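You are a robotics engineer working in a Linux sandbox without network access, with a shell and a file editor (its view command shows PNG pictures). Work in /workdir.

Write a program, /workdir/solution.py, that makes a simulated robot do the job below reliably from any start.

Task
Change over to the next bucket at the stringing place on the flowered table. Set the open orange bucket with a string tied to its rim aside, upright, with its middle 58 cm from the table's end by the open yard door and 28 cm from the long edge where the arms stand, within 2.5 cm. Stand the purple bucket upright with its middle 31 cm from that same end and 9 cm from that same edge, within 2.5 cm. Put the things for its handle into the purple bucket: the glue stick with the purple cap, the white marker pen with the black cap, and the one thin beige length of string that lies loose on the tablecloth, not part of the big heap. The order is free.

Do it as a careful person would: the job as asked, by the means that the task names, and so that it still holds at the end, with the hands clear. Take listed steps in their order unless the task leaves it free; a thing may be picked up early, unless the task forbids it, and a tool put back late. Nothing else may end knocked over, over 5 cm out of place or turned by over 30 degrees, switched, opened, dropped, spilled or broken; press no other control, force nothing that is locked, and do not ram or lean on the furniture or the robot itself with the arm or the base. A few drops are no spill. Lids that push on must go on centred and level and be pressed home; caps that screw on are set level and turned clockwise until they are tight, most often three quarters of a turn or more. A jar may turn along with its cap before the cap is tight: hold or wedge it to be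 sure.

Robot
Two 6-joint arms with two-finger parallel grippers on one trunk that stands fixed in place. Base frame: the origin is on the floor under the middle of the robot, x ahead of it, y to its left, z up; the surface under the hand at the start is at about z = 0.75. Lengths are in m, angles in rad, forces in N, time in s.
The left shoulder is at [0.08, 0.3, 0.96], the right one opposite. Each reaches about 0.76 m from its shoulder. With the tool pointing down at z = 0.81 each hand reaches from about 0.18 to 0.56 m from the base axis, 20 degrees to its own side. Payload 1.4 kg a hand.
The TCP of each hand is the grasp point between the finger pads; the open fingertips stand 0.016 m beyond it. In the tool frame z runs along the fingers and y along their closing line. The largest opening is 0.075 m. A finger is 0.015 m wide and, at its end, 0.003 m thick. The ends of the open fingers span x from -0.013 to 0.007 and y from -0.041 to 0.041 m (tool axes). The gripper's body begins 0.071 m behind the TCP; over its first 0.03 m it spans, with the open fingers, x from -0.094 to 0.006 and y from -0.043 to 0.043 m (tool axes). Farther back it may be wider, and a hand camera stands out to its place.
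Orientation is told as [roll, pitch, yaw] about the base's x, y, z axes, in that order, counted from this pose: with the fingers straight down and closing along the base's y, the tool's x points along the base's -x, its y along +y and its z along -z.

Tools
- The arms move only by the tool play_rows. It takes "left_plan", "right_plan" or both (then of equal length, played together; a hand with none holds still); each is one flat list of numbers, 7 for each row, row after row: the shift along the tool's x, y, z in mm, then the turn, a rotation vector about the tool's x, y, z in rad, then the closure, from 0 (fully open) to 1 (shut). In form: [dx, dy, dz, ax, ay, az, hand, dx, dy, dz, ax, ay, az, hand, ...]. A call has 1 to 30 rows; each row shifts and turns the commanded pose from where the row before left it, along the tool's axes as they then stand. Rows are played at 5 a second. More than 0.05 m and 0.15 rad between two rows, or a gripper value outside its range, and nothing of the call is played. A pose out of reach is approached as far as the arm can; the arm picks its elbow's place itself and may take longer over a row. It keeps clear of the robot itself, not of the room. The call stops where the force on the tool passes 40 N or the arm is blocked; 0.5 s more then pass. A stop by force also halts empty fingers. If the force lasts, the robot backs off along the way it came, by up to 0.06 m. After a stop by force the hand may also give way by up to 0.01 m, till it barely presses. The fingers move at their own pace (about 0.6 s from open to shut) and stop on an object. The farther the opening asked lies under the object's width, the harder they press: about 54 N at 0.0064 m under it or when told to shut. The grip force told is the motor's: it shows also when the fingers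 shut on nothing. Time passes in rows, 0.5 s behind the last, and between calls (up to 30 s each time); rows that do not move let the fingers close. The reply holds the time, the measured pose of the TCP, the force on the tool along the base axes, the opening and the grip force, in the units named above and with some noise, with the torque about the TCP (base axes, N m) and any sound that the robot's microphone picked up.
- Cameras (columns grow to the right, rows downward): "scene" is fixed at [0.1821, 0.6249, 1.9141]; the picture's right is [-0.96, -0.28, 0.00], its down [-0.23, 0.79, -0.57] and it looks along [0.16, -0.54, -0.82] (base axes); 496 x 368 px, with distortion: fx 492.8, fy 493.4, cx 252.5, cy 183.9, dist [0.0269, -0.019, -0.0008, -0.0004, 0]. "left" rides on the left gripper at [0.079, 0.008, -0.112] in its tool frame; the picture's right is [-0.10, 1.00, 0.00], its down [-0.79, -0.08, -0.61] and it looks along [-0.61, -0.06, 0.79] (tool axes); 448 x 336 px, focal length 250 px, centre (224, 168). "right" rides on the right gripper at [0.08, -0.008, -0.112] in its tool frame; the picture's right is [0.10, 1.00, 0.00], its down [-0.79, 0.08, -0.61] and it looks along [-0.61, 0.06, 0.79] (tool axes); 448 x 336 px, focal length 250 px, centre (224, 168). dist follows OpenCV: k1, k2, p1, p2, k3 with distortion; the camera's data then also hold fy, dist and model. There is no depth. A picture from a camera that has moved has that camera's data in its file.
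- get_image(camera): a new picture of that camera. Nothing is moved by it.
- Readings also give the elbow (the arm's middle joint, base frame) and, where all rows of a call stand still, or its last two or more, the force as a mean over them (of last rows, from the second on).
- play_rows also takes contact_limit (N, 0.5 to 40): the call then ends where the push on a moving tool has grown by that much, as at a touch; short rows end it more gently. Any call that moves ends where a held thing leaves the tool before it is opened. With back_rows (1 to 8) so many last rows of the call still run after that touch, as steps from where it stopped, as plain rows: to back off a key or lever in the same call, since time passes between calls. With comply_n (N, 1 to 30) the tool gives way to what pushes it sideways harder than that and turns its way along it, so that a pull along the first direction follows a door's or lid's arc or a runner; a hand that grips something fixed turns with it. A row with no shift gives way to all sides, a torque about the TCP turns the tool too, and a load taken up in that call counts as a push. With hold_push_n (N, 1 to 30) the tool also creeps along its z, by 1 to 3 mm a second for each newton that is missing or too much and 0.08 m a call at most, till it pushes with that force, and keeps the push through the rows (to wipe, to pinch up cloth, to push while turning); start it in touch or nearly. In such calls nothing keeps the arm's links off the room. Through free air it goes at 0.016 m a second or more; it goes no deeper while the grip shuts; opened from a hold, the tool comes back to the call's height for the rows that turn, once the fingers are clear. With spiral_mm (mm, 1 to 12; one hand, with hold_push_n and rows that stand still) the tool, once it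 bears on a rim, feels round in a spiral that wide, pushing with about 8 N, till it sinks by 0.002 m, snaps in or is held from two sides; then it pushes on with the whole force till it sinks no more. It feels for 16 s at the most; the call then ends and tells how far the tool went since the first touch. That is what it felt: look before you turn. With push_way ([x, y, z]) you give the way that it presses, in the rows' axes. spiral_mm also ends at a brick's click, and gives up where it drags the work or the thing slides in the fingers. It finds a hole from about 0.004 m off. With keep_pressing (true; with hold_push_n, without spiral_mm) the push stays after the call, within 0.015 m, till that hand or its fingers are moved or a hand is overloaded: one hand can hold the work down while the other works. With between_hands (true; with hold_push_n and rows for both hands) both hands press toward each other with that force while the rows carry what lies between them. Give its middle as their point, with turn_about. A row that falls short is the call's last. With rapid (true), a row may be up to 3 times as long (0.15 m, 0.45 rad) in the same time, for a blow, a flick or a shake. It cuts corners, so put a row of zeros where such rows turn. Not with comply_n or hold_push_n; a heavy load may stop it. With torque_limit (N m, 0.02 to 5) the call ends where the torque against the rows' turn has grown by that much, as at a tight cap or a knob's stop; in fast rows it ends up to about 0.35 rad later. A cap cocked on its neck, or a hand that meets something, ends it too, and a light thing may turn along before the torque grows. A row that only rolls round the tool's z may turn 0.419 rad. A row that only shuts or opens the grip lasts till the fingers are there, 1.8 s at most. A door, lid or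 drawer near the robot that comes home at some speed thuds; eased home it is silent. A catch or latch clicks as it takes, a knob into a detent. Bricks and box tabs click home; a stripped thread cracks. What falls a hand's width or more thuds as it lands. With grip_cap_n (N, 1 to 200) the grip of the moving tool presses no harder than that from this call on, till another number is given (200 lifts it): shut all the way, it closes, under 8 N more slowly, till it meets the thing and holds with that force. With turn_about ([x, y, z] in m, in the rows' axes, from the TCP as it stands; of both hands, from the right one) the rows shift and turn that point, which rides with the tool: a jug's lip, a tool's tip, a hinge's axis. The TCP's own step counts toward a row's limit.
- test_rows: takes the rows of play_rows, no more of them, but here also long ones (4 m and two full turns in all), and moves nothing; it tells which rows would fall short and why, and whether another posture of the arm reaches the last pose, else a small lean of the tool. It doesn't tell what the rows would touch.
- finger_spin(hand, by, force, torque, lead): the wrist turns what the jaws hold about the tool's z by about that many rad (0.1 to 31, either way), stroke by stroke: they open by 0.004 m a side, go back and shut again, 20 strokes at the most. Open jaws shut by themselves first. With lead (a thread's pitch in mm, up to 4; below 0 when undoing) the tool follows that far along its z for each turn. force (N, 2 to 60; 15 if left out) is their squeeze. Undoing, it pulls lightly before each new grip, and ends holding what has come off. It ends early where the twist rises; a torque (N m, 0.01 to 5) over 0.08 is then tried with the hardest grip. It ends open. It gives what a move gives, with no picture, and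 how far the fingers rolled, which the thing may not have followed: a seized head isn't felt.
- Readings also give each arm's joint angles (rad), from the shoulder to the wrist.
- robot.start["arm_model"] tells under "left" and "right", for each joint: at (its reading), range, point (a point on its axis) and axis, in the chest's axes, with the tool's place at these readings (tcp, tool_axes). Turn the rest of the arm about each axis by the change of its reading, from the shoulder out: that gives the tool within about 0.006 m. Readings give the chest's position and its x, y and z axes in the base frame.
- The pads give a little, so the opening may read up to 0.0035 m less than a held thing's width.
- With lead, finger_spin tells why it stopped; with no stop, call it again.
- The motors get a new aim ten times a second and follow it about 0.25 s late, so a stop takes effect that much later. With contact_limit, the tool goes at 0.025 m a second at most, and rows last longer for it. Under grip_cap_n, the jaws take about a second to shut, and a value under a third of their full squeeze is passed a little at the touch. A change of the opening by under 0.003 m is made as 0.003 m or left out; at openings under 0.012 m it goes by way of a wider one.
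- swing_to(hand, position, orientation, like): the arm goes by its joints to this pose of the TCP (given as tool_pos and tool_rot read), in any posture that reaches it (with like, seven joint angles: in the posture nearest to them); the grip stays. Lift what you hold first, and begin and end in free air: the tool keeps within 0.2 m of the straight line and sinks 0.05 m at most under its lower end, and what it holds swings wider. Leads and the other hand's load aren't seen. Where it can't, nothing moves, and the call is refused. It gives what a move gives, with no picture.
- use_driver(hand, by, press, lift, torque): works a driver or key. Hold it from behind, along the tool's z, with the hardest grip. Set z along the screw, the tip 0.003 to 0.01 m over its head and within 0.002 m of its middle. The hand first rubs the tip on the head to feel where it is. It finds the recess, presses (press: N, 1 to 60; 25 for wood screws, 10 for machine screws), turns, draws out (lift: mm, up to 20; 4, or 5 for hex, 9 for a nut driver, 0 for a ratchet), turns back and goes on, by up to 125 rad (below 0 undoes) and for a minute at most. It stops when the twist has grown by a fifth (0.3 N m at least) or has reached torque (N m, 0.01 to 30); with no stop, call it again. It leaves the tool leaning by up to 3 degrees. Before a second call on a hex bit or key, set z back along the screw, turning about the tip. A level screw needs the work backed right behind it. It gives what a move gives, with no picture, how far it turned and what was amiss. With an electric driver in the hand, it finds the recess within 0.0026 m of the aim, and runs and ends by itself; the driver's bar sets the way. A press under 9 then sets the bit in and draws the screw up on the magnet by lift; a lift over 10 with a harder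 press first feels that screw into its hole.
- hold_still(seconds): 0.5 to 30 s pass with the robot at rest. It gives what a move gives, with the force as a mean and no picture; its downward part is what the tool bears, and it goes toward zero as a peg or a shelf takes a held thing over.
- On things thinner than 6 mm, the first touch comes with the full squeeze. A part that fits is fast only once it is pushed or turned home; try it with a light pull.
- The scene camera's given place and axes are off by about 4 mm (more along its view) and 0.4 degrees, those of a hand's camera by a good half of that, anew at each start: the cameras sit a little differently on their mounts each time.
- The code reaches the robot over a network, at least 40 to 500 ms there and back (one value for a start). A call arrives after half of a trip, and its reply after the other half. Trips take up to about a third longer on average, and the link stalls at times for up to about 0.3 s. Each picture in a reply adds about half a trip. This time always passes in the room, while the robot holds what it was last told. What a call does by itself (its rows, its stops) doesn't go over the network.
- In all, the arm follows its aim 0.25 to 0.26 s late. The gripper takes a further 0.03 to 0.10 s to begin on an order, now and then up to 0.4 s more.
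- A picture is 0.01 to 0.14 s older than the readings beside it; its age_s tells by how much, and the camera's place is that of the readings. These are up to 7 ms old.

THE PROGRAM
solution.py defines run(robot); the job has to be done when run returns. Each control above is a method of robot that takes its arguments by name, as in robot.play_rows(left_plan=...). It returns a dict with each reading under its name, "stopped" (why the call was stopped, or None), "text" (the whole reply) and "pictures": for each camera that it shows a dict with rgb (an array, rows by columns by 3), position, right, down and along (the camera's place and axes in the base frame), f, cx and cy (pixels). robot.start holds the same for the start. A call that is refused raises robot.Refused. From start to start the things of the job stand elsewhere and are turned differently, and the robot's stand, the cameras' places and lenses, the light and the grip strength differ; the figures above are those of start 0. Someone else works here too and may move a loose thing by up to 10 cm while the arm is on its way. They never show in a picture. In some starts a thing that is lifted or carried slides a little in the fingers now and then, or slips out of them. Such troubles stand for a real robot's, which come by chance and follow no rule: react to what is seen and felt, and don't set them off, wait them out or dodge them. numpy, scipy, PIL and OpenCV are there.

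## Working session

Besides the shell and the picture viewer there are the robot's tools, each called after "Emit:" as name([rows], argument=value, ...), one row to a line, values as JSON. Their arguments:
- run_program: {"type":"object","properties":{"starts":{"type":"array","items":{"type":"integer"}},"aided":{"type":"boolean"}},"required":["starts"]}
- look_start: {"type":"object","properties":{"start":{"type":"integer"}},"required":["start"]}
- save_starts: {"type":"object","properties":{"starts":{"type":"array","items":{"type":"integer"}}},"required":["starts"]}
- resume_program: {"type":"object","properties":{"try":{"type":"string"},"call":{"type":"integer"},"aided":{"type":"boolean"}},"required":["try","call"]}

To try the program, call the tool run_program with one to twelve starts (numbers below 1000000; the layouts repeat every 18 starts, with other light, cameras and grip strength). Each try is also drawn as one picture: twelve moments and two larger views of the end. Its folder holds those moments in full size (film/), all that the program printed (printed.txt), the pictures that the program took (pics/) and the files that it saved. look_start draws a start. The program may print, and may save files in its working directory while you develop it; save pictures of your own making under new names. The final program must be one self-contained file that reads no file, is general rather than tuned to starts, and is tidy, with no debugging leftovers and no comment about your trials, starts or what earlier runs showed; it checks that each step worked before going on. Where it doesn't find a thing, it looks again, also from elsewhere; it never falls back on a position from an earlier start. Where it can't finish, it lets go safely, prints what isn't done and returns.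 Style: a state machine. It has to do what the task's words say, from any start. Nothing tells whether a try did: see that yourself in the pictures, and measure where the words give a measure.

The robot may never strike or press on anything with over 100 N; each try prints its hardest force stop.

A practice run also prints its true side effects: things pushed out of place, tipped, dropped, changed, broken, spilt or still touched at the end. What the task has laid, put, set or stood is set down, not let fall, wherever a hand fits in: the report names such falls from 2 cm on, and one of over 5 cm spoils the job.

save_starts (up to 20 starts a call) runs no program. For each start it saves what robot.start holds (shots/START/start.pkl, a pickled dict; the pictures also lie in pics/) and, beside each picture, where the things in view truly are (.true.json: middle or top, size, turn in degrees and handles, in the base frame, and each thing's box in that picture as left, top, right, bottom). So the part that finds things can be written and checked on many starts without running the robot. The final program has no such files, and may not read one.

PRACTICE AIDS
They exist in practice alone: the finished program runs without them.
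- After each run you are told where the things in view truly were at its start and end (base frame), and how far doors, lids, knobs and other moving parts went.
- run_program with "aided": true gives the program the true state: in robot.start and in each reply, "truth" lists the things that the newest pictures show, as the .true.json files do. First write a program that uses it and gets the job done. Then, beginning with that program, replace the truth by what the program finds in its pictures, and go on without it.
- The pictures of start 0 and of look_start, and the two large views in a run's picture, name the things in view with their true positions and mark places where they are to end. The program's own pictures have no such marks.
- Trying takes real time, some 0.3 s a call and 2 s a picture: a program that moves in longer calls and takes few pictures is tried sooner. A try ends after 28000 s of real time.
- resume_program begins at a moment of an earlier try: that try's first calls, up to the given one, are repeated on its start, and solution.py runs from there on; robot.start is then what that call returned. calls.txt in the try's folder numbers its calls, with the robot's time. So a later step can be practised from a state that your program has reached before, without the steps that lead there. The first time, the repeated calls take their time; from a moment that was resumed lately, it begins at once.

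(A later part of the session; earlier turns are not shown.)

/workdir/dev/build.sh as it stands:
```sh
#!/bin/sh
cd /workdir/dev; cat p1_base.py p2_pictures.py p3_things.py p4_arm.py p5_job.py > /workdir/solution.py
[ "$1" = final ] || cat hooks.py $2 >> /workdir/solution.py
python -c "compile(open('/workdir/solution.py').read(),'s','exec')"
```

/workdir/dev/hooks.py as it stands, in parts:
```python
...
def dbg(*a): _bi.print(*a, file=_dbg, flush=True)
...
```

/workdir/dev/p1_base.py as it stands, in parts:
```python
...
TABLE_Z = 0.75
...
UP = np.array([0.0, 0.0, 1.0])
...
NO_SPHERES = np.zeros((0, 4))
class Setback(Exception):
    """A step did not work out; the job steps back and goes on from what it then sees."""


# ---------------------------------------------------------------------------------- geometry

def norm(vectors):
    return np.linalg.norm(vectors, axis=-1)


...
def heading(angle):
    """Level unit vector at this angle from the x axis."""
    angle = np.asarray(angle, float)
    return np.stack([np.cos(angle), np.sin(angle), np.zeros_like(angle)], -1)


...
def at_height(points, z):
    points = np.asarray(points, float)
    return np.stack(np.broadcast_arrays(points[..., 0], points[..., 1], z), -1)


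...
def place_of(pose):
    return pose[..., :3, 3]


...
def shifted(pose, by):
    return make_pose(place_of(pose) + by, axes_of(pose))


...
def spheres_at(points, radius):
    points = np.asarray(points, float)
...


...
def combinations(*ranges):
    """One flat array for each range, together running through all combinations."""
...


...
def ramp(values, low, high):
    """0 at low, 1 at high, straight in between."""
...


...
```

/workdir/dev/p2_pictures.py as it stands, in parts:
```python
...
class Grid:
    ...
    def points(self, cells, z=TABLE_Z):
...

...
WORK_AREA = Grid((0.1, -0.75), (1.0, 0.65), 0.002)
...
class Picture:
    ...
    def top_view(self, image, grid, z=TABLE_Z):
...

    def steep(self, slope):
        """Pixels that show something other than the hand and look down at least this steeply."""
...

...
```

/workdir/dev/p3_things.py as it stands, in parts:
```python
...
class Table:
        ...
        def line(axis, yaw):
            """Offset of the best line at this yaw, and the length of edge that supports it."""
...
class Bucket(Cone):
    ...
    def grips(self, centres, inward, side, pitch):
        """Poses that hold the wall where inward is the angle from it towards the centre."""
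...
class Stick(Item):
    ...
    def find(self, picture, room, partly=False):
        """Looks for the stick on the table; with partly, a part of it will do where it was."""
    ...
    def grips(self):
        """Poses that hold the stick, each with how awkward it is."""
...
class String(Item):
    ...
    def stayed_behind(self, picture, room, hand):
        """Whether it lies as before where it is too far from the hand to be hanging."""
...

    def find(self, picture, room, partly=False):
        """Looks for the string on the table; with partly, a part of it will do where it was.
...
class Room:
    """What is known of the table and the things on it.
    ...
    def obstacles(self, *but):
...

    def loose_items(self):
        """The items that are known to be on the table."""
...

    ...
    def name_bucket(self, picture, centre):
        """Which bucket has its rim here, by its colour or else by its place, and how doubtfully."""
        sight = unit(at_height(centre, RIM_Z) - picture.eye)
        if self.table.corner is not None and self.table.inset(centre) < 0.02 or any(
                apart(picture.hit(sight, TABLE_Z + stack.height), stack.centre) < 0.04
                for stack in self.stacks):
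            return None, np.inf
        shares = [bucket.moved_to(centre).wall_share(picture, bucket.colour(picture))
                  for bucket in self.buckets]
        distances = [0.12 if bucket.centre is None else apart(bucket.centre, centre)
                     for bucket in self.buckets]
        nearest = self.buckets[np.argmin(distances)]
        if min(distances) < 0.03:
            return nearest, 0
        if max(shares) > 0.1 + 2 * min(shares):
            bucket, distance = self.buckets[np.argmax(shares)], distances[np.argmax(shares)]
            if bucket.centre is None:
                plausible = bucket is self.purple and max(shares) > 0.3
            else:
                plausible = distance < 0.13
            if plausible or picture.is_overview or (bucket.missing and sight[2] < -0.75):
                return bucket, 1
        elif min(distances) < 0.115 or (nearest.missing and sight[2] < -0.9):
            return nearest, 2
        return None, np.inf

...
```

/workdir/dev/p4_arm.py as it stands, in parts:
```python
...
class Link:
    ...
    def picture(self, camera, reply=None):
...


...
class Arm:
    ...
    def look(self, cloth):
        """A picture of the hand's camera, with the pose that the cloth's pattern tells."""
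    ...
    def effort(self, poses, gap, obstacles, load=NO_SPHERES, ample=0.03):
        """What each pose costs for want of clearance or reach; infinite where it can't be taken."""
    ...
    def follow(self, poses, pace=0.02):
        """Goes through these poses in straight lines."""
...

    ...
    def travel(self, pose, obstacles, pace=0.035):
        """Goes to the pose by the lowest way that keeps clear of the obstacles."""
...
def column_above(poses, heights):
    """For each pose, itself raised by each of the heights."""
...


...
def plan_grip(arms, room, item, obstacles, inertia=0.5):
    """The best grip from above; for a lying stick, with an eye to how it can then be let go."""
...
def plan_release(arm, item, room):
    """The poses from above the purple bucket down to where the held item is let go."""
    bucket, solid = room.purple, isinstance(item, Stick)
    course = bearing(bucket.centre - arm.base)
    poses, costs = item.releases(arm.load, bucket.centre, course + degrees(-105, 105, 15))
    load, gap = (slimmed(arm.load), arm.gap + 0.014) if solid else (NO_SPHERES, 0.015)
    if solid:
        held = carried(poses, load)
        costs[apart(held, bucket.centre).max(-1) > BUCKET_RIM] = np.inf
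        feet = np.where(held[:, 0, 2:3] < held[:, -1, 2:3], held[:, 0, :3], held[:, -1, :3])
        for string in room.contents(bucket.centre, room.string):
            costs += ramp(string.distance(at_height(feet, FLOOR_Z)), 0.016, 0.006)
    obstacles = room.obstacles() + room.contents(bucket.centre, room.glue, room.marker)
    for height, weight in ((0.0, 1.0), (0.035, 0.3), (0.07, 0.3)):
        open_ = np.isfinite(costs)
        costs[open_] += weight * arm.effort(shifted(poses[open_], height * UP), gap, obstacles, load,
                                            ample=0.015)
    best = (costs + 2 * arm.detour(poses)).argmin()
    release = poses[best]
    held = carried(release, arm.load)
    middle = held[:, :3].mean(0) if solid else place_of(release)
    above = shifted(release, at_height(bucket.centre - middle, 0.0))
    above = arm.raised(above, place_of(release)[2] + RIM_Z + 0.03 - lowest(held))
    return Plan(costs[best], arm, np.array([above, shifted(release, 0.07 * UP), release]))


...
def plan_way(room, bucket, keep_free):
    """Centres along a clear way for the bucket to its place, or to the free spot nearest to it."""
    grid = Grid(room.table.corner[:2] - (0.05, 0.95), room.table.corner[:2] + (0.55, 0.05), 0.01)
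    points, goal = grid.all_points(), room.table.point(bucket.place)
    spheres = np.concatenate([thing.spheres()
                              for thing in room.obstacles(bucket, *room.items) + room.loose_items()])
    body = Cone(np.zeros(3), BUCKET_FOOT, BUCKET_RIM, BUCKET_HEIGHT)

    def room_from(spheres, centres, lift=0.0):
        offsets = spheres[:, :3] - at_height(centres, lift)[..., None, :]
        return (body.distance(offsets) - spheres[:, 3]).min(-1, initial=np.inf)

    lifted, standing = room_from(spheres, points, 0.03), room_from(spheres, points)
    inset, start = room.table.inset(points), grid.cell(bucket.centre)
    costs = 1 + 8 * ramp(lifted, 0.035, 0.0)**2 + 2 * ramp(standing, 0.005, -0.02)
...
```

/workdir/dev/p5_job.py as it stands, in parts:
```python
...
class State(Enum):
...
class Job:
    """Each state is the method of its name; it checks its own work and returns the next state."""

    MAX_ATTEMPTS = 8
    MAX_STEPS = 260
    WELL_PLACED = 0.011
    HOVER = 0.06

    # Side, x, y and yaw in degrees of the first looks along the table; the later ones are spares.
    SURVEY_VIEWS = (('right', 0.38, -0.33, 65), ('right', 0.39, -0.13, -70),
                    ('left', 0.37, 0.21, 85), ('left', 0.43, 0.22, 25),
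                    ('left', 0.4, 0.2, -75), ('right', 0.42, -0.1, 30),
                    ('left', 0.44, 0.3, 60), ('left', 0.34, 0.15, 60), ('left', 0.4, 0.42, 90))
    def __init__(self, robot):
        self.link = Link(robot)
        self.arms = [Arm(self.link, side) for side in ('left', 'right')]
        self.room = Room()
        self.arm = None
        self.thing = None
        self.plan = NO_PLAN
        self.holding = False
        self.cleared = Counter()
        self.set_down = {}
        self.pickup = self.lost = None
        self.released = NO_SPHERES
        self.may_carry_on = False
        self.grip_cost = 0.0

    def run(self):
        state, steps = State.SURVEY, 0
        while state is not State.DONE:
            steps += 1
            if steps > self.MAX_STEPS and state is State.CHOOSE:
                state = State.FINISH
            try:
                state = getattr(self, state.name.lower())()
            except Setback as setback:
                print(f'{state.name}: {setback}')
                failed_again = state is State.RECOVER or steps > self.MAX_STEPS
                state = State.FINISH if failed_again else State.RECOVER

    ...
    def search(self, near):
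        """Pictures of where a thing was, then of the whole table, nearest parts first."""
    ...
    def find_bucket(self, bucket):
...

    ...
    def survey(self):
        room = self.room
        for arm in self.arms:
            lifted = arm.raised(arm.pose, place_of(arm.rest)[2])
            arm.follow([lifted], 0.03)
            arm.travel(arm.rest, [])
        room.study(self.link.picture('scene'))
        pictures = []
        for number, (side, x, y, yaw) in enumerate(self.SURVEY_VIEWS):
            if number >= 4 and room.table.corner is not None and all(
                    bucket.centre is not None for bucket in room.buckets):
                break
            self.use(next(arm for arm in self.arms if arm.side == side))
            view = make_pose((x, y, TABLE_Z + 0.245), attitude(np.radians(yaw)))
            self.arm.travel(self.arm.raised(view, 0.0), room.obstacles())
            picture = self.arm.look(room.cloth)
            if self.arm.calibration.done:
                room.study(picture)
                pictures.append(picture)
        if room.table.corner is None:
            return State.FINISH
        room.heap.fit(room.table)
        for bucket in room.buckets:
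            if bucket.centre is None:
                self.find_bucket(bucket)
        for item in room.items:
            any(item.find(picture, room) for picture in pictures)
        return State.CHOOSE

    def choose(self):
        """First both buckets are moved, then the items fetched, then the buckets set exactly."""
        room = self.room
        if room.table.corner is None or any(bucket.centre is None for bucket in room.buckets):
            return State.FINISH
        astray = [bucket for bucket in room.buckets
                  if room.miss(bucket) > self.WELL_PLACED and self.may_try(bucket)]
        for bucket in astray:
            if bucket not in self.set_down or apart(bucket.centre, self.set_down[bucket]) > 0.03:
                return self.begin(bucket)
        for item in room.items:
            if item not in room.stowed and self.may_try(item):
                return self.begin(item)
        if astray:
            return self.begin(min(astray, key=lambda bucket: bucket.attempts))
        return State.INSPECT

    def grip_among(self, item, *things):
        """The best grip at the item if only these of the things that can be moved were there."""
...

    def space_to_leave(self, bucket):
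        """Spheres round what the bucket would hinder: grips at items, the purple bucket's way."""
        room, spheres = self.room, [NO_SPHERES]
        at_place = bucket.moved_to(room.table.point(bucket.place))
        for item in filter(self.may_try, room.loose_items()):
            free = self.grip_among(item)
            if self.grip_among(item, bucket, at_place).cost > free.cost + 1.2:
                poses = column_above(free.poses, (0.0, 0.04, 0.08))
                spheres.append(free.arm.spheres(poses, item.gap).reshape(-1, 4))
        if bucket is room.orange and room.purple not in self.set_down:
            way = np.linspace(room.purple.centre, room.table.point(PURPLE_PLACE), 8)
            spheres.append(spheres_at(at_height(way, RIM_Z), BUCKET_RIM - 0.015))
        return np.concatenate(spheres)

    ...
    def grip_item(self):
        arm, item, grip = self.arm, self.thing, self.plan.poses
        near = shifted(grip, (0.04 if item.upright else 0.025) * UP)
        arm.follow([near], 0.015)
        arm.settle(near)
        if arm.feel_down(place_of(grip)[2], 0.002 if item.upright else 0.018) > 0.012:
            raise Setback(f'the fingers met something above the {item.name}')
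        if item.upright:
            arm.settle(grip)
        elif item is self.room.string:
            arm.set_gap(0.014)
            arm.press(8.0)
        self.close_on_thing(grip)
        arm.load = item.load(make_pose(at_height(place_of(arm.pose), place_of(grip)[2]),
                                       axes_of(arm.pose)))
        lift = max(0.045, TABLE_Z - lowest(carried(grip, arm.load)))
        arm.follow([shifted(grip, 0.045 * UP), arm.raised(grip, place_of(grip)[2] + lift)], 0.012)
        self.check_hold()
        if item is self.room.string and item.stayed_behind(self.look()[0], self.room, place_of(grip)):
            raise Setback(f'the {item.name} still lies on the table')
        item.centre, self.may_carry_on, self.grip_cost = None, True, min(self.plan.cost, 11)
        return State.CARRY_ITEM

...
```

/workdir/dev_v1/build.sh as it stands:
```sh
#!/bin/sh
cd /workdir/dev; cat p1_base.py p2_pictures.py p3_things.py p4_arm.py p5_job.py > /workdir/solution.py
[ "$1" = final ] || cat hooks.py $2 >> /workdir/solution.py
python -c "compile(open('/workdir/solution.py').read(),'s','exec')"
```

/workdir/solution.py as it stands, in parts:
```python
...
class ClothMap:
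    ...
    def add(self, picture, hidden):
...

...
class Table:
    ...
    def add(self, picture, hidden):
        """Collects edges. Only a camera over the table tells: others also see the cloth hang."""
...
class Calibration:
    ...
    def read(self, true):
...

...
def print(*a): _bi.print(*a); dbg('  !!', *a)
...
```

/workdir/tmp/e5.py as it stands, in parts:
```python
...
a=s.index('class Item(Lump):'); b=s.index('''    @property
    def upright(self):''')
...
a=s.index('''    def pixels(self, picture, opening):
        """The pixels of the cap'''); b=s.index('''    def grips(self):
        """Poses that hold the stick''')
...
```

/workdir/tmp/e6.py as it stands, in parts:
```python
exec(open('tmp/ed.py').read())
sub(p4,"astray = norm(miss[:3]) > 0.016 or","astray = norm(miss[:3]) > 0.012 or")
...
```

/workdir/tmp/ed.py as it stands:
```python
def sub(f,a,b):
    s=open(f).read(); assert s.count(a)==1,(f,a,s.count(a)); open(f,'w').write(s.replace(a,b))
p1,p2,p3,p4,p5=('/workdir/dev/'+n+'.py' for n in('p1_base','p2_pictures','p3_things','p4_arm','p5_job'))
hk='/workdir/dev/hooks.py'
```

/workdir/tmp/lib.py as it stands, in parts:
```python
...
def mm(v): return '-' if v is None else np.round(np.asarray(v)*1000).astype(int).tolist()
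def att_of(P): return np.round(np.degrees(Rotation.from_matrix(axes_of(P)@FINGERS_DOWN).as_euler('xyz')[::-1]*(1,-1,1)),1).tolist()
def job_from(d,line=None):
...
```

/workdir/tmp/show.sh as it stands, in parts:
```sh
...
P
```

View /workdir/runs/020_start307/film.png

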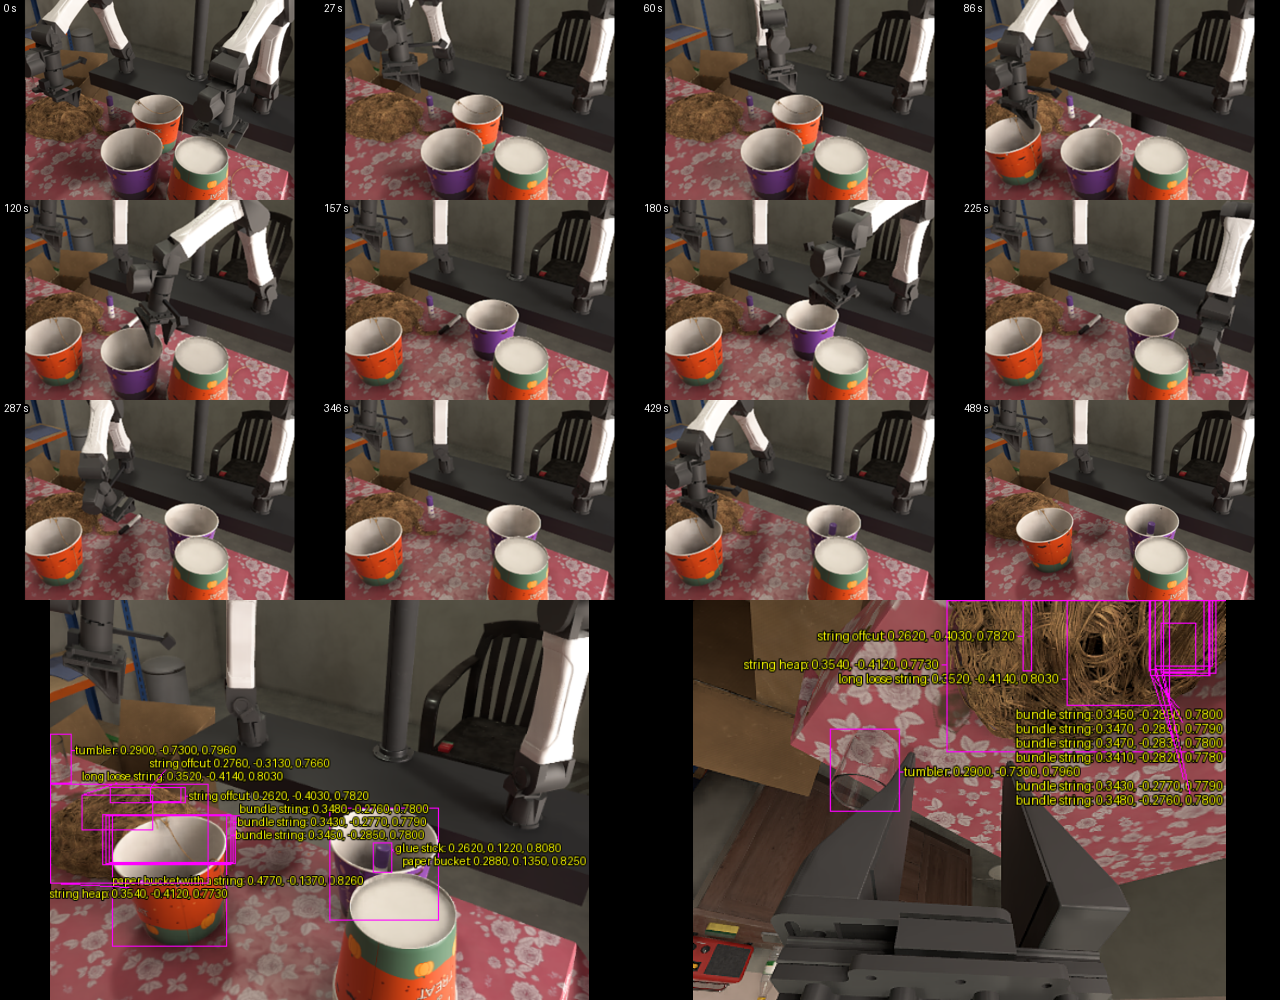

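```bash
cd /workdir; sh tmp/show.sh 020_start301 "FIND_ITEM marker" 45 190; echo; grep -c "stop:" runs/020*/dbg.txt | tr '\n' ' '; grep -h "stop:" runs/020*/dbg.txt
```

```text
FIND_ITEM marker pen t 260.9
 pic 20 right  at [333,-170,962] [-74.9,-14.5,0.4] ([0,0,0],0.1)
=| O[540,-148] P[354,112] S- M[333,-142,759] G[275,-216,798]
REACH_ITEM marker pen t 270.5
 pic 21 right  at [300,-143,869] [-1.1,-5.1,0.3] ([0,-1,0],0.1)
=| O[540,-148] P[354,112] S- M[334,-142,759] G[275,-216,798]
 plan 3.37 right ([300,-142,766],[0,-5,0])
GRIP_ITEM marker pen t 281.5
 feel 1 at [300,-142,767] 24/1.5 12/1.2 8/2.0 4/1.7 1/4.0 1/6.6
 gap 0.0156
CARRY_ITEM marker pen t 291.1
 plan 9.78 right ([322,108,958],[8.3,22.7,3.2]) ([328,109,814],[9.5,20,0])
 gap 0.0156
 !! CARRY_ITEM: the marker pen can not be set into the bucket as it is held
RECOVER marker pen t 291.1
 feel 2 at [323,-81,768] 62/-0.4 52/1.4 40/0.6 28/1.6 16/1.6 8/1.5 3/1.1 2/5.2
 pic 22 scene 
=po| O[543,-149] P[358,114] S- M- G[275,-216,798]
FIND_ITEM marker pen t 307.5
 pic 23 right  at [328,-109,951] [-59.8,-14.7,-0.1] ([0,0,0],0.0)
=| O[543,-149] P[358,114] S- M[356,-89,759] G[275,-216,798]
REACH_ITEM marker pen t 313.5
 pic 24 left  at [326,-88,869] [-179.7,-24.7,0.6] ([1,2,-1],0.3)
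=| O[543,-149] P[358,114] S- M[356,-89,759] G[275,-216,798]
 plan 1.37 left ([322,-89,766],[180,-25,0])
GRIP_ITEM marker pen t 339.6
 feel 2 at [322,-90,768] 23/1.6 12/2.3 8/0.7 4/2.6 2/2.9 2/6.2
 gap 0.016
CARRY_ITEM marker pen t 349.1
 pic 25 left  at [358,97,1012] [-107.2,24.8,-0.5] ([0,0,0],0.1)
=op| plan 0.61 left ([355,101,1017],[-106.8,25,0]) ([353,95,843],[-106.8,25,0])
 gap 0.0156
STOW_ITEM marker pen t 360.5
 feel 1 at [354,95,844] 24/1.8 12/1.4 7/1.4 5/2.9 2/4.1 1/4.2
 press 4.2 -> 4.2 friction 1.4 [354,95,844]
CHECK_ITEM marker pen t 374.8
 pic 26 left  at [340,96,958] [-120,-14.5,0.4] ([0,-1,1],0.2)
=p|CHOOSE marker pen t 379.1
FIND_ITEM glue stick t 379.1
 pic 27 right  at [285,-247,942] [-60,-14.4,0.6] ([1,0,1],0.2)
=| O[541,-145] P[356,113] S- M- G[276,-218,798]
REACH_ITEM glue stick t 394.1
 pic 28 right  at [274,-215,893] [-59.8,14.7,-0.5] ([-1,0,-1],0.2)
=| O[541,-145] P[356,113] S- M- G[278,-221,798]
 plan 0.3 right ([276,-219,833],[-60,15,0])

runs/020_start300/dbg.txt:0 runs/020_start301/dbg.txt:0 runs/020_start302/dbg.txt:0 runs/020_start303/dbg.txt:0 runs/020_start304/dbg.txt:0 runs/020_start305/dbg.txt:0 runs/020_start306/dbg.txt:0 runs/020_start307/dbg.txt:0 runs/020_start308/dbg.txt:0 runs/020_start309/dbg.txt:0 runs/020_start310/dbg.txt:0 runs/020_start311/dbg.txt:0 
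```

```bash
cd /workdir && sh dev/build.sh final && python - <<'E'
import ast,re,collections
src=open('solution.py').read(); t=ast.parse(src)
for i,l in enumerate(src.split('\n'),1):
    if len(l)>100: print(i,len(l),l.strip()[:110])
words=collections.Counter(re.findall(r'[A-Za-z_]\w*',src))
defs=set()
for n in ast.walk(t):
    if isinstance(n,(ast.FunctionDef,ast.ClassDef)): defs.add(n.name)
    if isinstance(n,ast.Name) and isinstance(n.ctx,ast.Store): defs.add(n.id)
    if isinstance(n,ast.Attribute) and isinstance(n.ctx,ast.Store): defs.add(n.attr)
    if isinstance(n,ast.alias): defs.add(n.name)
loads=collections.Counter()
for n in ast.walk(t):
    if isinstance(n,ast.Name) and isinstance(n.ctx,ast.Load): loads[n.id]+=1
    if isinstance(n,ast.Attribute) and isinstance(n.ctx,ast.Load): loads[n.attr]+=1
print('unused',[d for d in defs if not loads[d]])
for f in ast.walk(t):
    if isinstance(f,ast.FunctionDef):
        st={n.id for n in ast.walk(f) if isinstance(n,ast.Name) and isinstance(n.ctx,ast.Store)}|{a.arg for a in f.args.args}
        ld={n.id for n in ast.walk(f) if isinstance(n,ast.Name) and isinstance(n.ctx,ast.Load)}
        u=st-ld-{'_','self'}
        if u: print(f.name,u)
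print(len(src.split('\n')), [m.start() for m in re.finditer(r'\n\n\n\n',src)])
E
```

```text
462 103 coloured = np.abs(cv2.medianBlur(np.uint8(np.clip(128 + 200 * self.blue, 0, 255)), 13) - 128.0)
477 101 seen = cv2.erode(np.float32(self.top_view(self.steep(0.3), grid, z) > 0.99), np.ones((5, 5)))
480 102 white = self.top_view(ramp(self.red, 0.3, 0.18) * ramp(np.abs(self.blue), 0.3, 0.18), grid, z)
653 101 """The table's corner between the arms' long edge and the end by the yard door, on their left."""
677 102 marks = [(WORK_AREA.points(np.argwhere(edge > 0.1)), edge[edge > 0.1]) for edge in self.edges]
850 102 yield [(WORK_AREA.points(cell, TABLE_Z + height) - cap * axis, axis) for axis in axes]
967 101 threads = picture.top_view(cv2.dilate(np.uint8(picture.threads() & usable), np.ones((2, 2))),
1013 102 """Poses that pinch the string: best at its middle, across it and with the fingertips flat."""
1483 101 costs[open_] += weight * arm.effort(shifted(poses[open_], height * UP), gap, obstacles, load,
1509 101 for thing in room.obstacles(bucket, *room.items) + room.loose_items()])
1522 102 lengths, previous = dijkstra(graph, False, norm(cells - start).argmin(), return_predecessors=True)
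1549 104 poses = np.stack([bucket.grips(way[i], inward[:, i], side, pitch) for i in range(count)], 1)
1554 102 arm.effort(shifted(poses[:, ::3], bucket.LIFT * UP), 0.0, obstacles[:-1]).max(-1)], 0)
1871 101 self.plan = plan_grip(self.arms, room, item, room.obstacles(item), 4.0 if looks else 0.5)
1909 102 if item is self.room.string and item.stayed_behind(self.look()[0], self.room, place_of(grip)):
unused ['inspect', 'reach_bucket', 'recover', 'grip_bucket', 'grip_item', 'numpy', 'choose', 'check_item', 'carry_bucket', 'reach_item', '_', 'find_item', 'carry_item', 'stow_item', 'set_bucket_down', 'finish', 'survey']
releases {'load'}
2022 []
```

```bash
cd /workdir && for d in runs/020* runs/019*; do echo -n "${d#runs/} "; grep -A2 "STOW_ITEM marker" $d/dbg.txt | grep -v STOW | tr -s ' ' | sed 's/, /,/g' | tr '\n' ' ' | cut -c1-170; done; for d in runs/020*; do echo -n "${d#runs/} "; grep -A2 "STOW_ITEM glue" $d/dbg.txt | grep -v STOW | tr -s ' ' | sed 's/, /,/g' | tr '\n' ' ' | cut -c1-170; done
```

```text
020_start300  feel 4 at [346,24,834] 22/0.4 13/1.0 7/1.3 5/3.0 4/4.1  press 4.1 -> 4.1 friction 1.3 [346,24,834] 
020_start301  feel 1 at [354,95,844] 24/1.8 12/1.4 7/1.4 5/2.9 2/4.1 1/4.2  press 4.2 -> 4.2 friction 1.4 [354,95,844] 
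020_start302  feel 3 at [341,137,856] 23/2.4 11/2.1 7/2.0 3/1.9 3/2.2  press 2.2 -> 5.8 friction 2.0 [342,138,856] 
020_start303  feel 8 at [322,98,875] 25/1.3 16/1.7 9/3.3 9/3.2 8/5.6  play 127 right off [1,3,17] 1.4 aim [332,106,850] [130.5,44.2,0.6]  
020_start304  feel -9 at [428,23,841] 25/1.5 13/1.9 8/2.5 4/2.0 1/2.1 -4/1.2 -8/1.8 -9/2.1  press 2.1 -> 4.0 friction 2.0 [426,28,838] 
020_start305  feel 1 at [369,51,863] 25/0.4 14/0.7 8/0.8 4/1.4 1/2.7 1/4.0  press 4.0 -> 4.0 friction 0.8 [369,51,863] 
020_start306  feel 3 at [402,35,835] 25/1.6 12/1.8 8/1.9 4/1.5 3/3.2  press 3.2 -> 4.6 friction 1.8 [402,35,835] 
020_start307  play 152 right off [2,3,16] 1.7 aim [300,140,813] [94.7,20.4,1.4]   feel 12 at [282,148,842] 24/-0.4 17/0.9 14/4.1 12/3.1 
020_start308  feel 0 at [372,48,855] 22/-1.8 17/0.3 11/1.2 7/1.9 4/1.6 0/3.5 0/4.2  press 4.2 -> 4.2 friction 1.2 [372,48,855] 
020_start309  feel 5 at [288,129,834] 23/0.4 15/2.0 8/1.5 5/3.0 5/4.0  press 4.0 -> 4.8 friction 2.0 [289,129,833] 
020_start310  feel 0 at [373,120,818] 24/0.9 12/1.9 8/2.1 4/0.1 1/1.7 0/4.2  press 4.2 -> 5.0 friction 1.9 [373,120,818] 
020_start311  feel 10 at [360,95,839] 26/-0.1 15/-0.4 11/1.4 11/3.9 10/5.9  press 5.9 -> 5.9 friction 1.4 [360,95,839] 
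019_start36  feel -17 at [428,24,832] 23/-0.1 12/2.3 8/2.7 4/1.2 -1/1.1 -4/1.3 -8/1.6 -13/0.7 -17/1.0 CHECK_ITEM marker pen t 272.6 
019_start37  feel 8 at [293,153,861] 24/0.3 13/2.2 8/2.4 8/2.9 8/5.6  press 5.6 -> 5.6 friction 2.4 [293,153,861] 
019_start38  play 120 left off [1,-4,19] 1.5 aim [379,61,855] [-103.0,38.5,-6.7]   feel 7 at [378,51,877] 24/0.3 13/1.7 8/0.6 7/4.3 7/5.3 
019_start39  feel 1 at [296,128,831] 25/-1.0 17/1.0 8/0.8 3/1.8 1/2.6 1/2.8  press 2.8 -> 4.3 friction 1.0 [297,128,831] 
019_start40  play 133 left off [4,-5,15] 1.8 aim [359,121,808] [-0.2,5.5,0.9]   feel 0 at [365,118,819] 25/1.3 13/1.8 8/1.1 4/1.4 0/2.1 0/3.8 
019_start41  play 201 right off [3,2,17] 1.8 aim [362,99,823] [-9.4,28.9,2.0]   play 202 right off [4,2,19] 1.9 aim [362,99,819] [-9.4,28.9,2.0]  
019_start42  feel 0 at [369,48,869] 24/0.2 14/1.7 8/1.3 4/0.8 0/1.5 0/4.2  press 4.2 -> 4.2 friction 1.3 [369,48,869] 
019_start43  feel 6 at [345,25,836] 24/1.7 14/1.2 8/2.0 7/4.4 6/4.1  press 4.1 -> 4.8 friction 2.0 [345,25,836] 
019_start44  feel 2 at [347,40,834] 25/1.8 13/0.4 8/1.4 3/1.3 2/2.5  press 2.5 -> 4.0 friction 1.3 [346,41,834] 
019_start45  feel 1 at [349,74,852] 24/1.0 13/0.5 8/1.5 4/1.3 1/3.2 1/4.8  press 4.8 -> 4.8 friction 1.3 [349,74,852] 
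020_start300  feel -2 at [326,-9,842] 23/0.9 12/2.4 7/1.8 4/3.1 -1/1.0 -2/3.2  press 3.2 -> 5.6 friction 2.4 [326,-9,842] 
020_start301  play 211 right off [2,2,18] 0.5 aim [304,124,832] [-5.1,19.7,-1.6]   feel 6 at [314,118,850] 26/1.6 16/1.2 10/1.7 8/1.2 7/3.9 6/5.0 6/7.4 
020_start302  feel 3 at [301,111,846] 25/1.8 17/2.1 8/0.8 3/1.3 3/3.9  press 3.9 -> 3.9 friction 1.3 [301,111,846] 
020_start303  feel -1 at [313,47,843] 23/1.7 12/1.6 7/0.2 5/1.1 1/1.7 -1/3.2  press 3.2 -> 4.6 friction 1.1 [313,47,843] 
020_start304  feel -2 at [397,-2,842] 23/-0.1 16/1.6 6/1.0 3/0.8 -1/1.5 -2/3.2  press 3.2 -> 5.5 friction 1.0 [397,-2,841] 
020_start305  feel 1 at [402,78,842] 24/1.7 13/1.6 8/0.9 4/0.9 1/1.2 1/3.1  press 3.1 -> 4.1 friction 0.9 [402,78,842] 
020_start306  feel -2 at [384,2,842] 23/-1.6 15/1.9 9/1.5 5/1.7 1/1.3 -2/2.2 -2/3.8  press 3.8 -> 5.3 friction 1.7 [384,2,842] 
020_start307  play 191 right off [1,1,17] 1.0 aim [279,117,826] [35.9,10.7,-3.8]   feel 7 at [258,125,851] 25/0.0 15/-0.3 9/2.9 8/4.2 7/5.4 7/7.7 
020_start308  feel 1 at [352,92,845] 23/-2.4 14/-0.3 10/1.2 8/0.2 6/0.1 2/1.5 1/2.3  press 2.3 -> 2.8 friction 0.2 [352,91,845] 
020_start309  feel 0 at [275,91,844] 25/0.4 13/1.5 7/1.7 3/1.5 1/3.9 0/5.6  press 5.6 -> 5.6 friction 1.5 [275,91,844] 
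020_start310  play 188 right off [0,6,15] 2.4 aim [386,103,908] [63.5,18.4,1.7]   play 189 right off [1,7,17] 2.7 aim [387,97,893] [63.5,16.1,2.1]  
020_start311  feel 5 at [334,61,849] 25/3.4 12/1.4 9/1.7 5/1.2 5/4.6  press 4.6 -> 4.6 friction 1.4 [334,61,849] 
```

```bash
cd /workdir && for d in 020_start304 019_start36 020_start306 020_start300; do sh tmp/show.sh $d "REACH_ITEM marker" 18 170 | grep -v "^=|\|pic"; echo; done
```

```text
REACH_ITEM marker pen t 269.3
 plan 9.19 right ([408,-237,766],[-0,5,-0])
GRIP_ITEM marker pen t 290.1
 feel 3 at [411,-238,769] 25/1.7 16/2.1 8/2.0 4/2.8 3/3.2
 gap 0.0191
CARRY_ITEM marker pen t 301.1
=po| plan 10.51 right ([420,21,994],[-0.9,35,0]) ([426,21,850],[-0.9,35,0])
 gap 0.0191
STOW_ITEM marker pen t 310.9
 feel -9 at [428,23,841] 25/1.5 13/1.9 8/2.5 4/2.0 1/2.1 -4/1.2 -8/1.8 -9/2.1
 press 2.1 -> 4.0 friction 2.0 [426,28,838]
CHECK_ITEM marker pen t 341.0
=p|CHOOSE marker pen t 348.2
FIND_ITEM glue stick t 348.2

REACH_ITEM marker pen t 220.9
 plan 9.14 right ([411,-228,766],[0.6,5,0])
GRIP_ITEM marker pen t 235.8
 feel -4 at [410,-227,762] 25/1.9 13/1.1 8/2.3 4/1.0 -1/1.7 -3/3.8 -4/6.2
 gap 0.019
CARRY_ITEM marker pen t 246.3
=op| plan 10.46 right ([423,25,993],[-15.6,35,0]) ([429,24,849],[-15.6,35,0])
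 gap 0.019
STOW_ITEM marker pen t 255.6
 feel -17 at [428,24,832] 23/-0.1 12/2.3 8/2.7 4/1.2 -1/1.1 -4/1.3 -8/1.6 -13/0.7 -17/1.0
CHECK_ITEM marker pen t 272.6
=p|CHOOSE marker pen t 285.4
FIND_ITEM glue stick t 285.4

REACH_ITEM marker pen t 225.8
 plan 2.26 right ([395,-227,766],[0,-15,0])
GRIP_ITEM marker pen t 239.6
 feel 2 at [396,-227,768] 24/0.6 13/1.7 7/1.6 3/1.6 2/3.6
 gap 0.0192
CARRY_ITEM marker pen t 248.9
=op| plan 1.38 right ([402,35,1006],[1.3,25,0]) ([402,35,832],[1.3,25,0])
 gap 0.0192
STOW_ITEM marker pen t 259.9
 feel 3 at [402,35,835] 25/1.6 12/1.8 8/1.9 4/1.5 3/3.2
 press 3.2 -> 4.6 friction 1.8 [402,35,835]
CHECK_ITEM marker pen t 275.0
=p|CHOOSE marker pen t 286.9
FIND_ITEM glue stick t 286.9

REACH_ITEM marker pen t 278.8
 plan 1.74 right ([328,-236,766],[0.5,-25,0])
GRIP_ITEM marker pen t 294.3
 feel 2 at [329,-236,768] 25/1.4 13/2.3 9/0.7 5/2.2 2/3.6 2/5.2
 gap 0.019
CARRY_ITEM marker pen t 307.0
=op| plan 0.9 right ([340,25,1004],[-10.1,25,-0]) ([346,24,830],[-10.1,25,-0])
 gap 0.019
STOW_ITEM marker pen t 321.1
 feel 4 at [346,24,834] 22/0.4 13/1.0 7/1.3 5/3.0 4/4.1
 press 4.1 -> 4.1 friction 1.3 [346,24,834]
CHECK_ITEM marker pen t 337.0
=p|CHOOSE marker pen t 343.1
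FIND_ITEM glue stick t 343.1
```

```bash
cd /workdir && sh tmp/show.sh 020_start304 "FIND_ITEM marker" 8 170; sh tmp/show.sh 019_start36 "FIND_ITEM marker" 8 170; cat > tmp/t_h.py <<'E'
exec(open('/workdir/tmp/lib.py').read())
import re,itertools
for d in sys.argv[1:]:
    txt=open('runs/'+d+'/dbg.txt').read(); line=re.search(r'REACH_ITEM marker.*?(O\[[^\n]*)',txt,re.S).group(1)
    j,r,L=job_from('runs/'+d,line); r.stowed[r.string]=NO_SPHERES
    T={'O':r.orange,'P':r.purple,'G':r.glue}; print(d,line[:90])
    for k in range(4):
        for c in itertools.combinations(T,k):
            p=j.grip_among(r.marker,*[T[a] for a in c]); print('  ',''.join(c),round(p.cost,2),p.arm and p.arm.side,p.arm and mm(place_of(p.poses)),p.arm and att_of(p.poses))
E
python tmp/t_h.py 020_start304 019_start36
```

```text
FIND_ITEM marker pen t 246.7
 pic 14 scene 
=po| pic 15 right  at [366,-259,962] [-104.5,-14.7,0.7] ([0,-1,0],0.1)
=o| O[584,-244] P[392,24] S- M[374,-237,759] G[364,-283,798]
REACH_ITEM marker pen t 269.3
 pic 16 right  at [408,-238,869] [-1,5.5,0.4] ([-1,0,1],0.1)
=| O[584,-244] P[392,24] S- M[374,-237,759] G[364,-283,798]
 plan 9.19 right ([408,-237,766],[-0,5,-0])
FIND_ITEM marker pen t 202.7
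 pic 14 right at [370,-255,961] [-89.9,-14.8,0.4] ([2,0,0],0.2)
=o| O[586,-269] P[400,31] S- M[378,-229,759] G[382,-279,798]
REACH_ITEM marker pen t 220.9
 pic 15 right at [411,-228,870] [-1.3,5.6,0.5] ([-1,0,0],0.1)
=| O[586,-269] P[400,31] S- M[377,-229,759] G[382,-279,798]
 plan 9.14 right ([411,-228,766],[0.6,5,0])
GRIP_ITEM marker pen t 235.8
020_start304 O[584,-244,750] P[392,24,750] S- M[374,-237,759] G[364,-283,798] cpu 5.4
    1.72 right [324, -237, 766] [0.0, 15.0, 0.0]
   O 1.72 right [324, -237, 766] [0.0, 15.0, 0.0]
   P 1.72 right [324, -237, 766] [0.0, 15.0, 0.0]
   G 2.23 right [408, -237, 766] [0.0, -15.0, 0.0]
   OP 1.72 right [324, -237, 766] [0.0, 15.0, 0.0]
   OG 9.01 right [408, -237, 766] [0.0, 5.0, 0.0]
   PG 2.23 right [408, -237, 766] [0.0, -15.0, 0.0]
   OPG 9.01 right [408, -237, 766] [0.0, 5.0, 0.0]
019_start36 O[583,-273,826]t0 P[393,31,825]t0 G[374,-281,798]t0 M[370,-230,759]t0 S[403,62,764]tNone
    2.03 right [320, -230, 766] [0.0, 15.0, 0.0]
   O 2.03 right [320, -230, 766] [0.0, 15.0, 0.0]
   P 2.03 right [320, -230, 766] [0.0, 15.0, 0.0]
   G 2.17 right [404, -230, 766] [0.0, -15.0, 0.0]
   OP 2.03 right [320, -230, 766] [0.0, 15.0, 0.0]
   OG 4.44 right [336, -230, 766] [0.0, 35.0, 0.0]
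   PG 2.17 right [404, -230, 766] [0.0, -15.0, 0.0]
   OPG 4.44 right [336, -230, 766] [0.0, 35.0, 0.0]
```

```bash
cd /workdir && for d in runs/01[2-9]* runs/020*; do echo -n "${d#runs/}:$(grep -o 'STOW_ITEM [a-z]' $d/dbg.txt | cut -c11 | tr -d '\n') "; done; echo; cat >> tmp/t_h.py <<'E'
    for ang in (180,90,270):
        r.marker.release_costs={}; r.stowed[r.glue]=spheres_at(at_height(np.tile(0.035*heading(np.radians(ang)),(7,1)),np.linspace(0.765-0.0,0.845,7))-(0,0,0),0.0122)
        p=j.grip_among(r.marker,r.orange,r.purple); print('  glue inside',ang,round(p.cost,2),p.arm and p.arm.side,p.arm and mm(place_of(p.poses)),p.arm and att_of(p.poses))
E
python tmp/t_h.py 020_start304 | tail -3
```

```text
012_start0:lmg 012_start1:lmg 012_start12:lmg 012_start14:llmg 012_start2:lmg 012_start7:lmg 013_start2: 013_start4: 013_start7: 014_start21:lmg 014_start22:lmg 014_start23:lmg 014_start24:lmg 014_start26:lmg 014_start27:lmg 014_start28:lmg 014_start29:lmg 014_start31:lmg 014_start33:lmg 014_start34:lmg 014_start35:lmg 015_start35: 016_start35:lmg 017_start21:lmg 017_start23:lmg 017_start28:lmg 017_start34:lg 018_start2:llm 018_start21:llmg 018_start34:llmg 019_start36:lmg 019_start37:lmg 019_start38:lmg 019_start39:llmg 019_start40:lmg 019_start41:lmg 019_start42:lmg 019_start43:lmg 019_start44:lmg 019_start45:lmg 020_start300:lmg 020_start301:lmg 020_start302:lmg 020_start303:lmg 020_start304:lmg 020_start305:lmg 020_start306:lmg 020_start307:lmg 020_start308:lmg 020_start309:lmg 020_start310:lmg 020_start311:lmg 
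  glue inside 180 1.72 right [324, -237, 766] [0.0, 15.0, 0.0]
  glue inside 90 1.72 right [324, -237, 766] [0.0, 15.0, 0.0]
  glue inside 270 1.72 right [324, -237, 766] [0.0, 15.0, 0.0]
```

```bash
cd /workdir && python - <<'E'
exec(open('tmp/ed.py').read())
sub(p5,'''        free = self.grip_among(item)
        for other in filter(self.may_try, (*self.room.buckets, *self.room.loose_items())):
            if other not in (item, self.room.string) and self.cleared[item, other] < 2:
                if self.grip_among(item, other).cost > free.cost + 2.0:
                    self.cleared[item, other] += 1
                    return other
        return None
''','''        room = self.room
        sticks = [other for other in room.loose_items() if other not in (item, room.string)]
        for others, staying in ((room.buckets, ()), (sticks, room.buckets)):
            free = self.grip_among(item, *staying)
            for other in filter(self.may_try, others):
                if (self.cleared[item, other] < 2
                        and self.grip_among(item, other, *staying).cost > free.cost + 2.0):
                    self.cleared[item, other] += 1
                    return other
        return None
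''')
sub(p1,'''    """A step did not work out; the job steps back and goes on from what it then sees."""
''','''    """A step did not work out; the job steps back and goes on from what it then sees."""


# A fit that can't be solved for a picture counts as a setback too.
SETBACKS = (Setback, ValueError)
''')
sub(p5,"            except Setback as setback:\n                print(f'{state.name}","            except SETBACKS as setback:\n                print(f'{state.name}")
sub(p5,"        except Setback as setback:\n            print(f'The arm","        except SETBACKS as setback:\n            print(f'The arm")
# survey retry
sub(p5,"    MAX_ATTEMPTS = 8\n","    MAX_SURVEYS = 2\n    MAX_ATTEMPTS = 8\n")
sub(p5,"        self.arm = None\n        self.thing = None\n","        self.surveys, self.surveyed = 0, False\n        self.arm = self.thing = None\n")
sub(p5,'''        room = self.room
        for arm in self.arms:
            lifted = arm.raised(arm.pose, place_of(arm.rest)[2])
            arm.follow([lifted], 0.03)
            arm.travel(arm.rest, [])
''','''        room = self.room
        self.surveys += 1
        for arm in self.arms:
            arm.follow([arm.raised(arm.pose, place_of(arm.rest)[2])], 0.03)
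            arm.travel(arm.rest, room.obstacles())
''')
sub(p5,'''        if room.table.corner is None:
            return State.FINISH
        room.heap.fit''','''        if room.table.corner is None:
            raise Setback("the table's corner is not seen")
        room.heap.fit''')
sub(p5,'''            any(item.find(picture, room) for picture in pictures)
        return State.CHOOSE
''','''            for picture in pictures:
                if item.find(picture, room):
                    break
        self.surveyed = True
        return State.CHOOSE
''')
sub(p5,'''        if room.table.corner is None or any(bucket.centre is None for bucket in room.buckets):
            return State.FINISH
''','''        if not self.surveyed:
            return State.SURVEY if self.surveys < self.MAX_SURVEYS else State.FINISH
''')
sub(p5,'''            if bucket.centre is None:
                self.find_bucket(bucket)
''','''            if bucket.centre is None:
                self.find_bucket(bucket)
            bucket.attempts = 0
''')
# long lines
sub(p2,'''        coloured = np.abs(cv2.medianBlur(np.uint8(np.clip(128 + 200 * self.blue, 0, 255)), 13) - 128.0)
        plain = cv2.erode(np.uint8((coloured < 34) & self.valid), np.ones((9, 9))) > 0
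''','''        broad = cv2.medianBlur(np.uint8(np.clip(128 + 200 * self.blue, 0, 255)), 13)
        plain = cv2.erode(np.uint8((np.abs(broad - 128.0) < 34) & self.valid), np.ones((9, 9))) > 0
''')
sub(p2,'''        seen = cv2.erode(np.float32(self.top_view(self.steep(0.3), grid, z) > 0.99), np.ones((5, 5)))
''','''        seen = np.float32(self.top_view(self.steep(0.3), grid, z) > 0.99)
        seen = cv2.erode(seen, np.ones((5, 5)))
''')
sub(p2,'''        white = self.top_view(ramp(self.red, 0.3, 0.18) * ramp(np.abs(self.blue), 0.3, 0.18), grid, z)
''','''        colourless = ramp(self.red, 0.3, 0.18) * ramp(np.abs(self.blue), 0.3, 0.18)
        white = self.top_view(colourless, grid, z)
''')
sub(p3,'''"""The table's corner between the arms' long edge and the end by the yard door, on their left."""''','''"""The corner between the arms' long edge and the end by the yard door, on their left."""''')
sub(p3,'''        marks = [(WORK_AREA.points(np.argwhere(edge > 0.1)), edge[edge > 0.1]) for edge in self.edges]
''','''        marks = [(WORK_AREA.points(np.argwhere(edge > 0.1)), edge[edge > 0.1])
                 for edge in self.edges]
''')
sub(p3,'''                yield [(WORK_AREA.points(cell, TABLE_Z + height) - cap * axis, axis) for axis in axes]
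''','''                spot = WORK_AREA.points(cell, TABLE_Z + height)
                yield [(spot - cap * axis, axis) for axis in axes]
''')
sub(p3,'''        threads = picture.top_view(cv2.dilate(np.uint8(picture.threads() & usable), np.ones((2, 2))),
                                   WORK_AREA, TABLE_Z + 0.001) > 0.3
''','''        threads = cv2.dilate(np.uint8(picture.threads() & usable), np.ones((2, 2)))
        threads = picture.top_view(threads, WORK_AREA, TABLE_Z + 0.001) > 0.3
''')
sub(p3,'''"""Poses that pinch the string: best at its middle, across it and with the fingertips flat."""''','''"""Poses that pinch the string: best at its middle, across it, with the fingertips flat."""''')
sub(p4,'''        open_ = np.isfinite(costs)
        costs[open_] += weight * arm.effort(shifted(poses[open_], height * UP), gap, obstacles, load,
                                            ample=0.015)
''','''        left = np.isfinite(costs)
        raised = shifted(poses[left], height * UP)
        costs[left] += weight * arm.effort(raised, gap, obstacles, load, ample=0.015)
''')
sub(p4,'''    spheres = np.concatenate([thing.spheres()
                              for thing in room.obstacles(bucket, *room.items) + room.loose_items()])
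''','''    things = room.obstacles(bucket, *room.items) + room.loose_items()
    spheres = np.concatenate([thing.spheres() for thing in things])
''')
sub(p4,'''    lengths, previous = dijkstra(graph, False, norm(cells - start).argmin(), return_predecessors=True)
''','''    first = norm(cells - start).argmin()
    lengths, previous = dijkstra(graph, False, first, return_predecessors=True)
''')
sub(p4,'''            poses = np.stack([bucket.grips(way[i], inward[:, i], side, pitch) for i in range(count)], 1)
            ends = column_above(poses[:, (0, -1)], (0.0, 0.06))
''','''            poses = np.stack([bucket.grips(centre, angles, side, pitch)
                              for centre, angles in zip(way, inward.T)], 1)
            ends = column_above(poses[:, (0, -1)], (0.0, 0.06))
            lifted = shifted(poses[:, ::3], bucket.LIFT * UP)
''')
sub(p4,"arm.effort(shifted(poses[:, ::3], bucket.LIFT * UP), 0.0, obstacles[:-1]).max(-1)], 0)","arm.effort(lifted, 0.0, obstacles[:-1]).max(-1)], 0)")
sub(p5,'''            self.plan = plan_grip(self.arms, room, item, room.obstacles(item), 4.0 if looks else 0.5)
''','''            inertia = 4.0 if looks else 0.5
            self.plan = plan_grip(self.arms, room, item, room.obstacles(item), inertia)
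''')
sub(p5,'''        if item is self.room.string and item.stayed_behind(self.look()[0], self.room, place_of(grip)):
''','''        if item is room.string and item.stayed_behind(self.look()[0], room, place_of(grip)):
''')
sub(p5,'''        arm, item, grip = self.arm, self.thing, self.plan.poses
        near = shifted''','''        arm, item, room, grip = self.arm, self.thing, self.room, self.plan.poses
        near = shifted''')
sub(p5,"        elif item is self.room.string:\n","        elif item is room.string:\n")
E
cat dev/exp5.py; cat > dev/exp6.py <<'E'
def _init(self, _f=Room.__init__):
    _f(self); self.items = (self.glue, self.marker, self.string) if _J.get('order') else (self.string, self.glue, self.marker)
Room.__init__ = _init
def _summary(j):
    r = j.room
    return ' '.join(f'{n}{mm(t.centre)}' for n, t in zip('OPSMG', r.buckets + (r.string, r.marker, r.glue))).replace(', ', ',')
_run0 = run
def run(robot):
    _J['order'] = int(robot.start['pictures']['scene']['rgb'].sum()) % 2
    _run0(robot)
E
sh dev/build.sh dev exp6.py && awk 'length>100' dev/p?_*.py
```

```text
_dropped = set()
def _travel(self, pose, obstacles, pace=0.035, _f=Arm.travel):
    if _J.get('state') == 'CARRY_ITEM' and _J['job'].thing not in _dropped:
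        item = _J['job'].thing; _dropped.add(item)
        if item.name in DROP:
            p = self.pose; way = unit(at_height(place_of(pose) - place_of(p), 0.0))
            self.follow([shifted(p, 0.03 * way + 0.02 * UP)], 0.03)
            self.set_gap(0.06); self.set_gap(0.0); dbg('   DROPPED', item.name)
    return _f(self, pose, obstacles, pace)
Arm.travel = _travel
DROP = ('glue stick', 'loose string', 'marker pen')
def _init(self, robot, _f=Job.__init__): _f(self, robot); _J['job'] = self
Job.__init__ = _init
```

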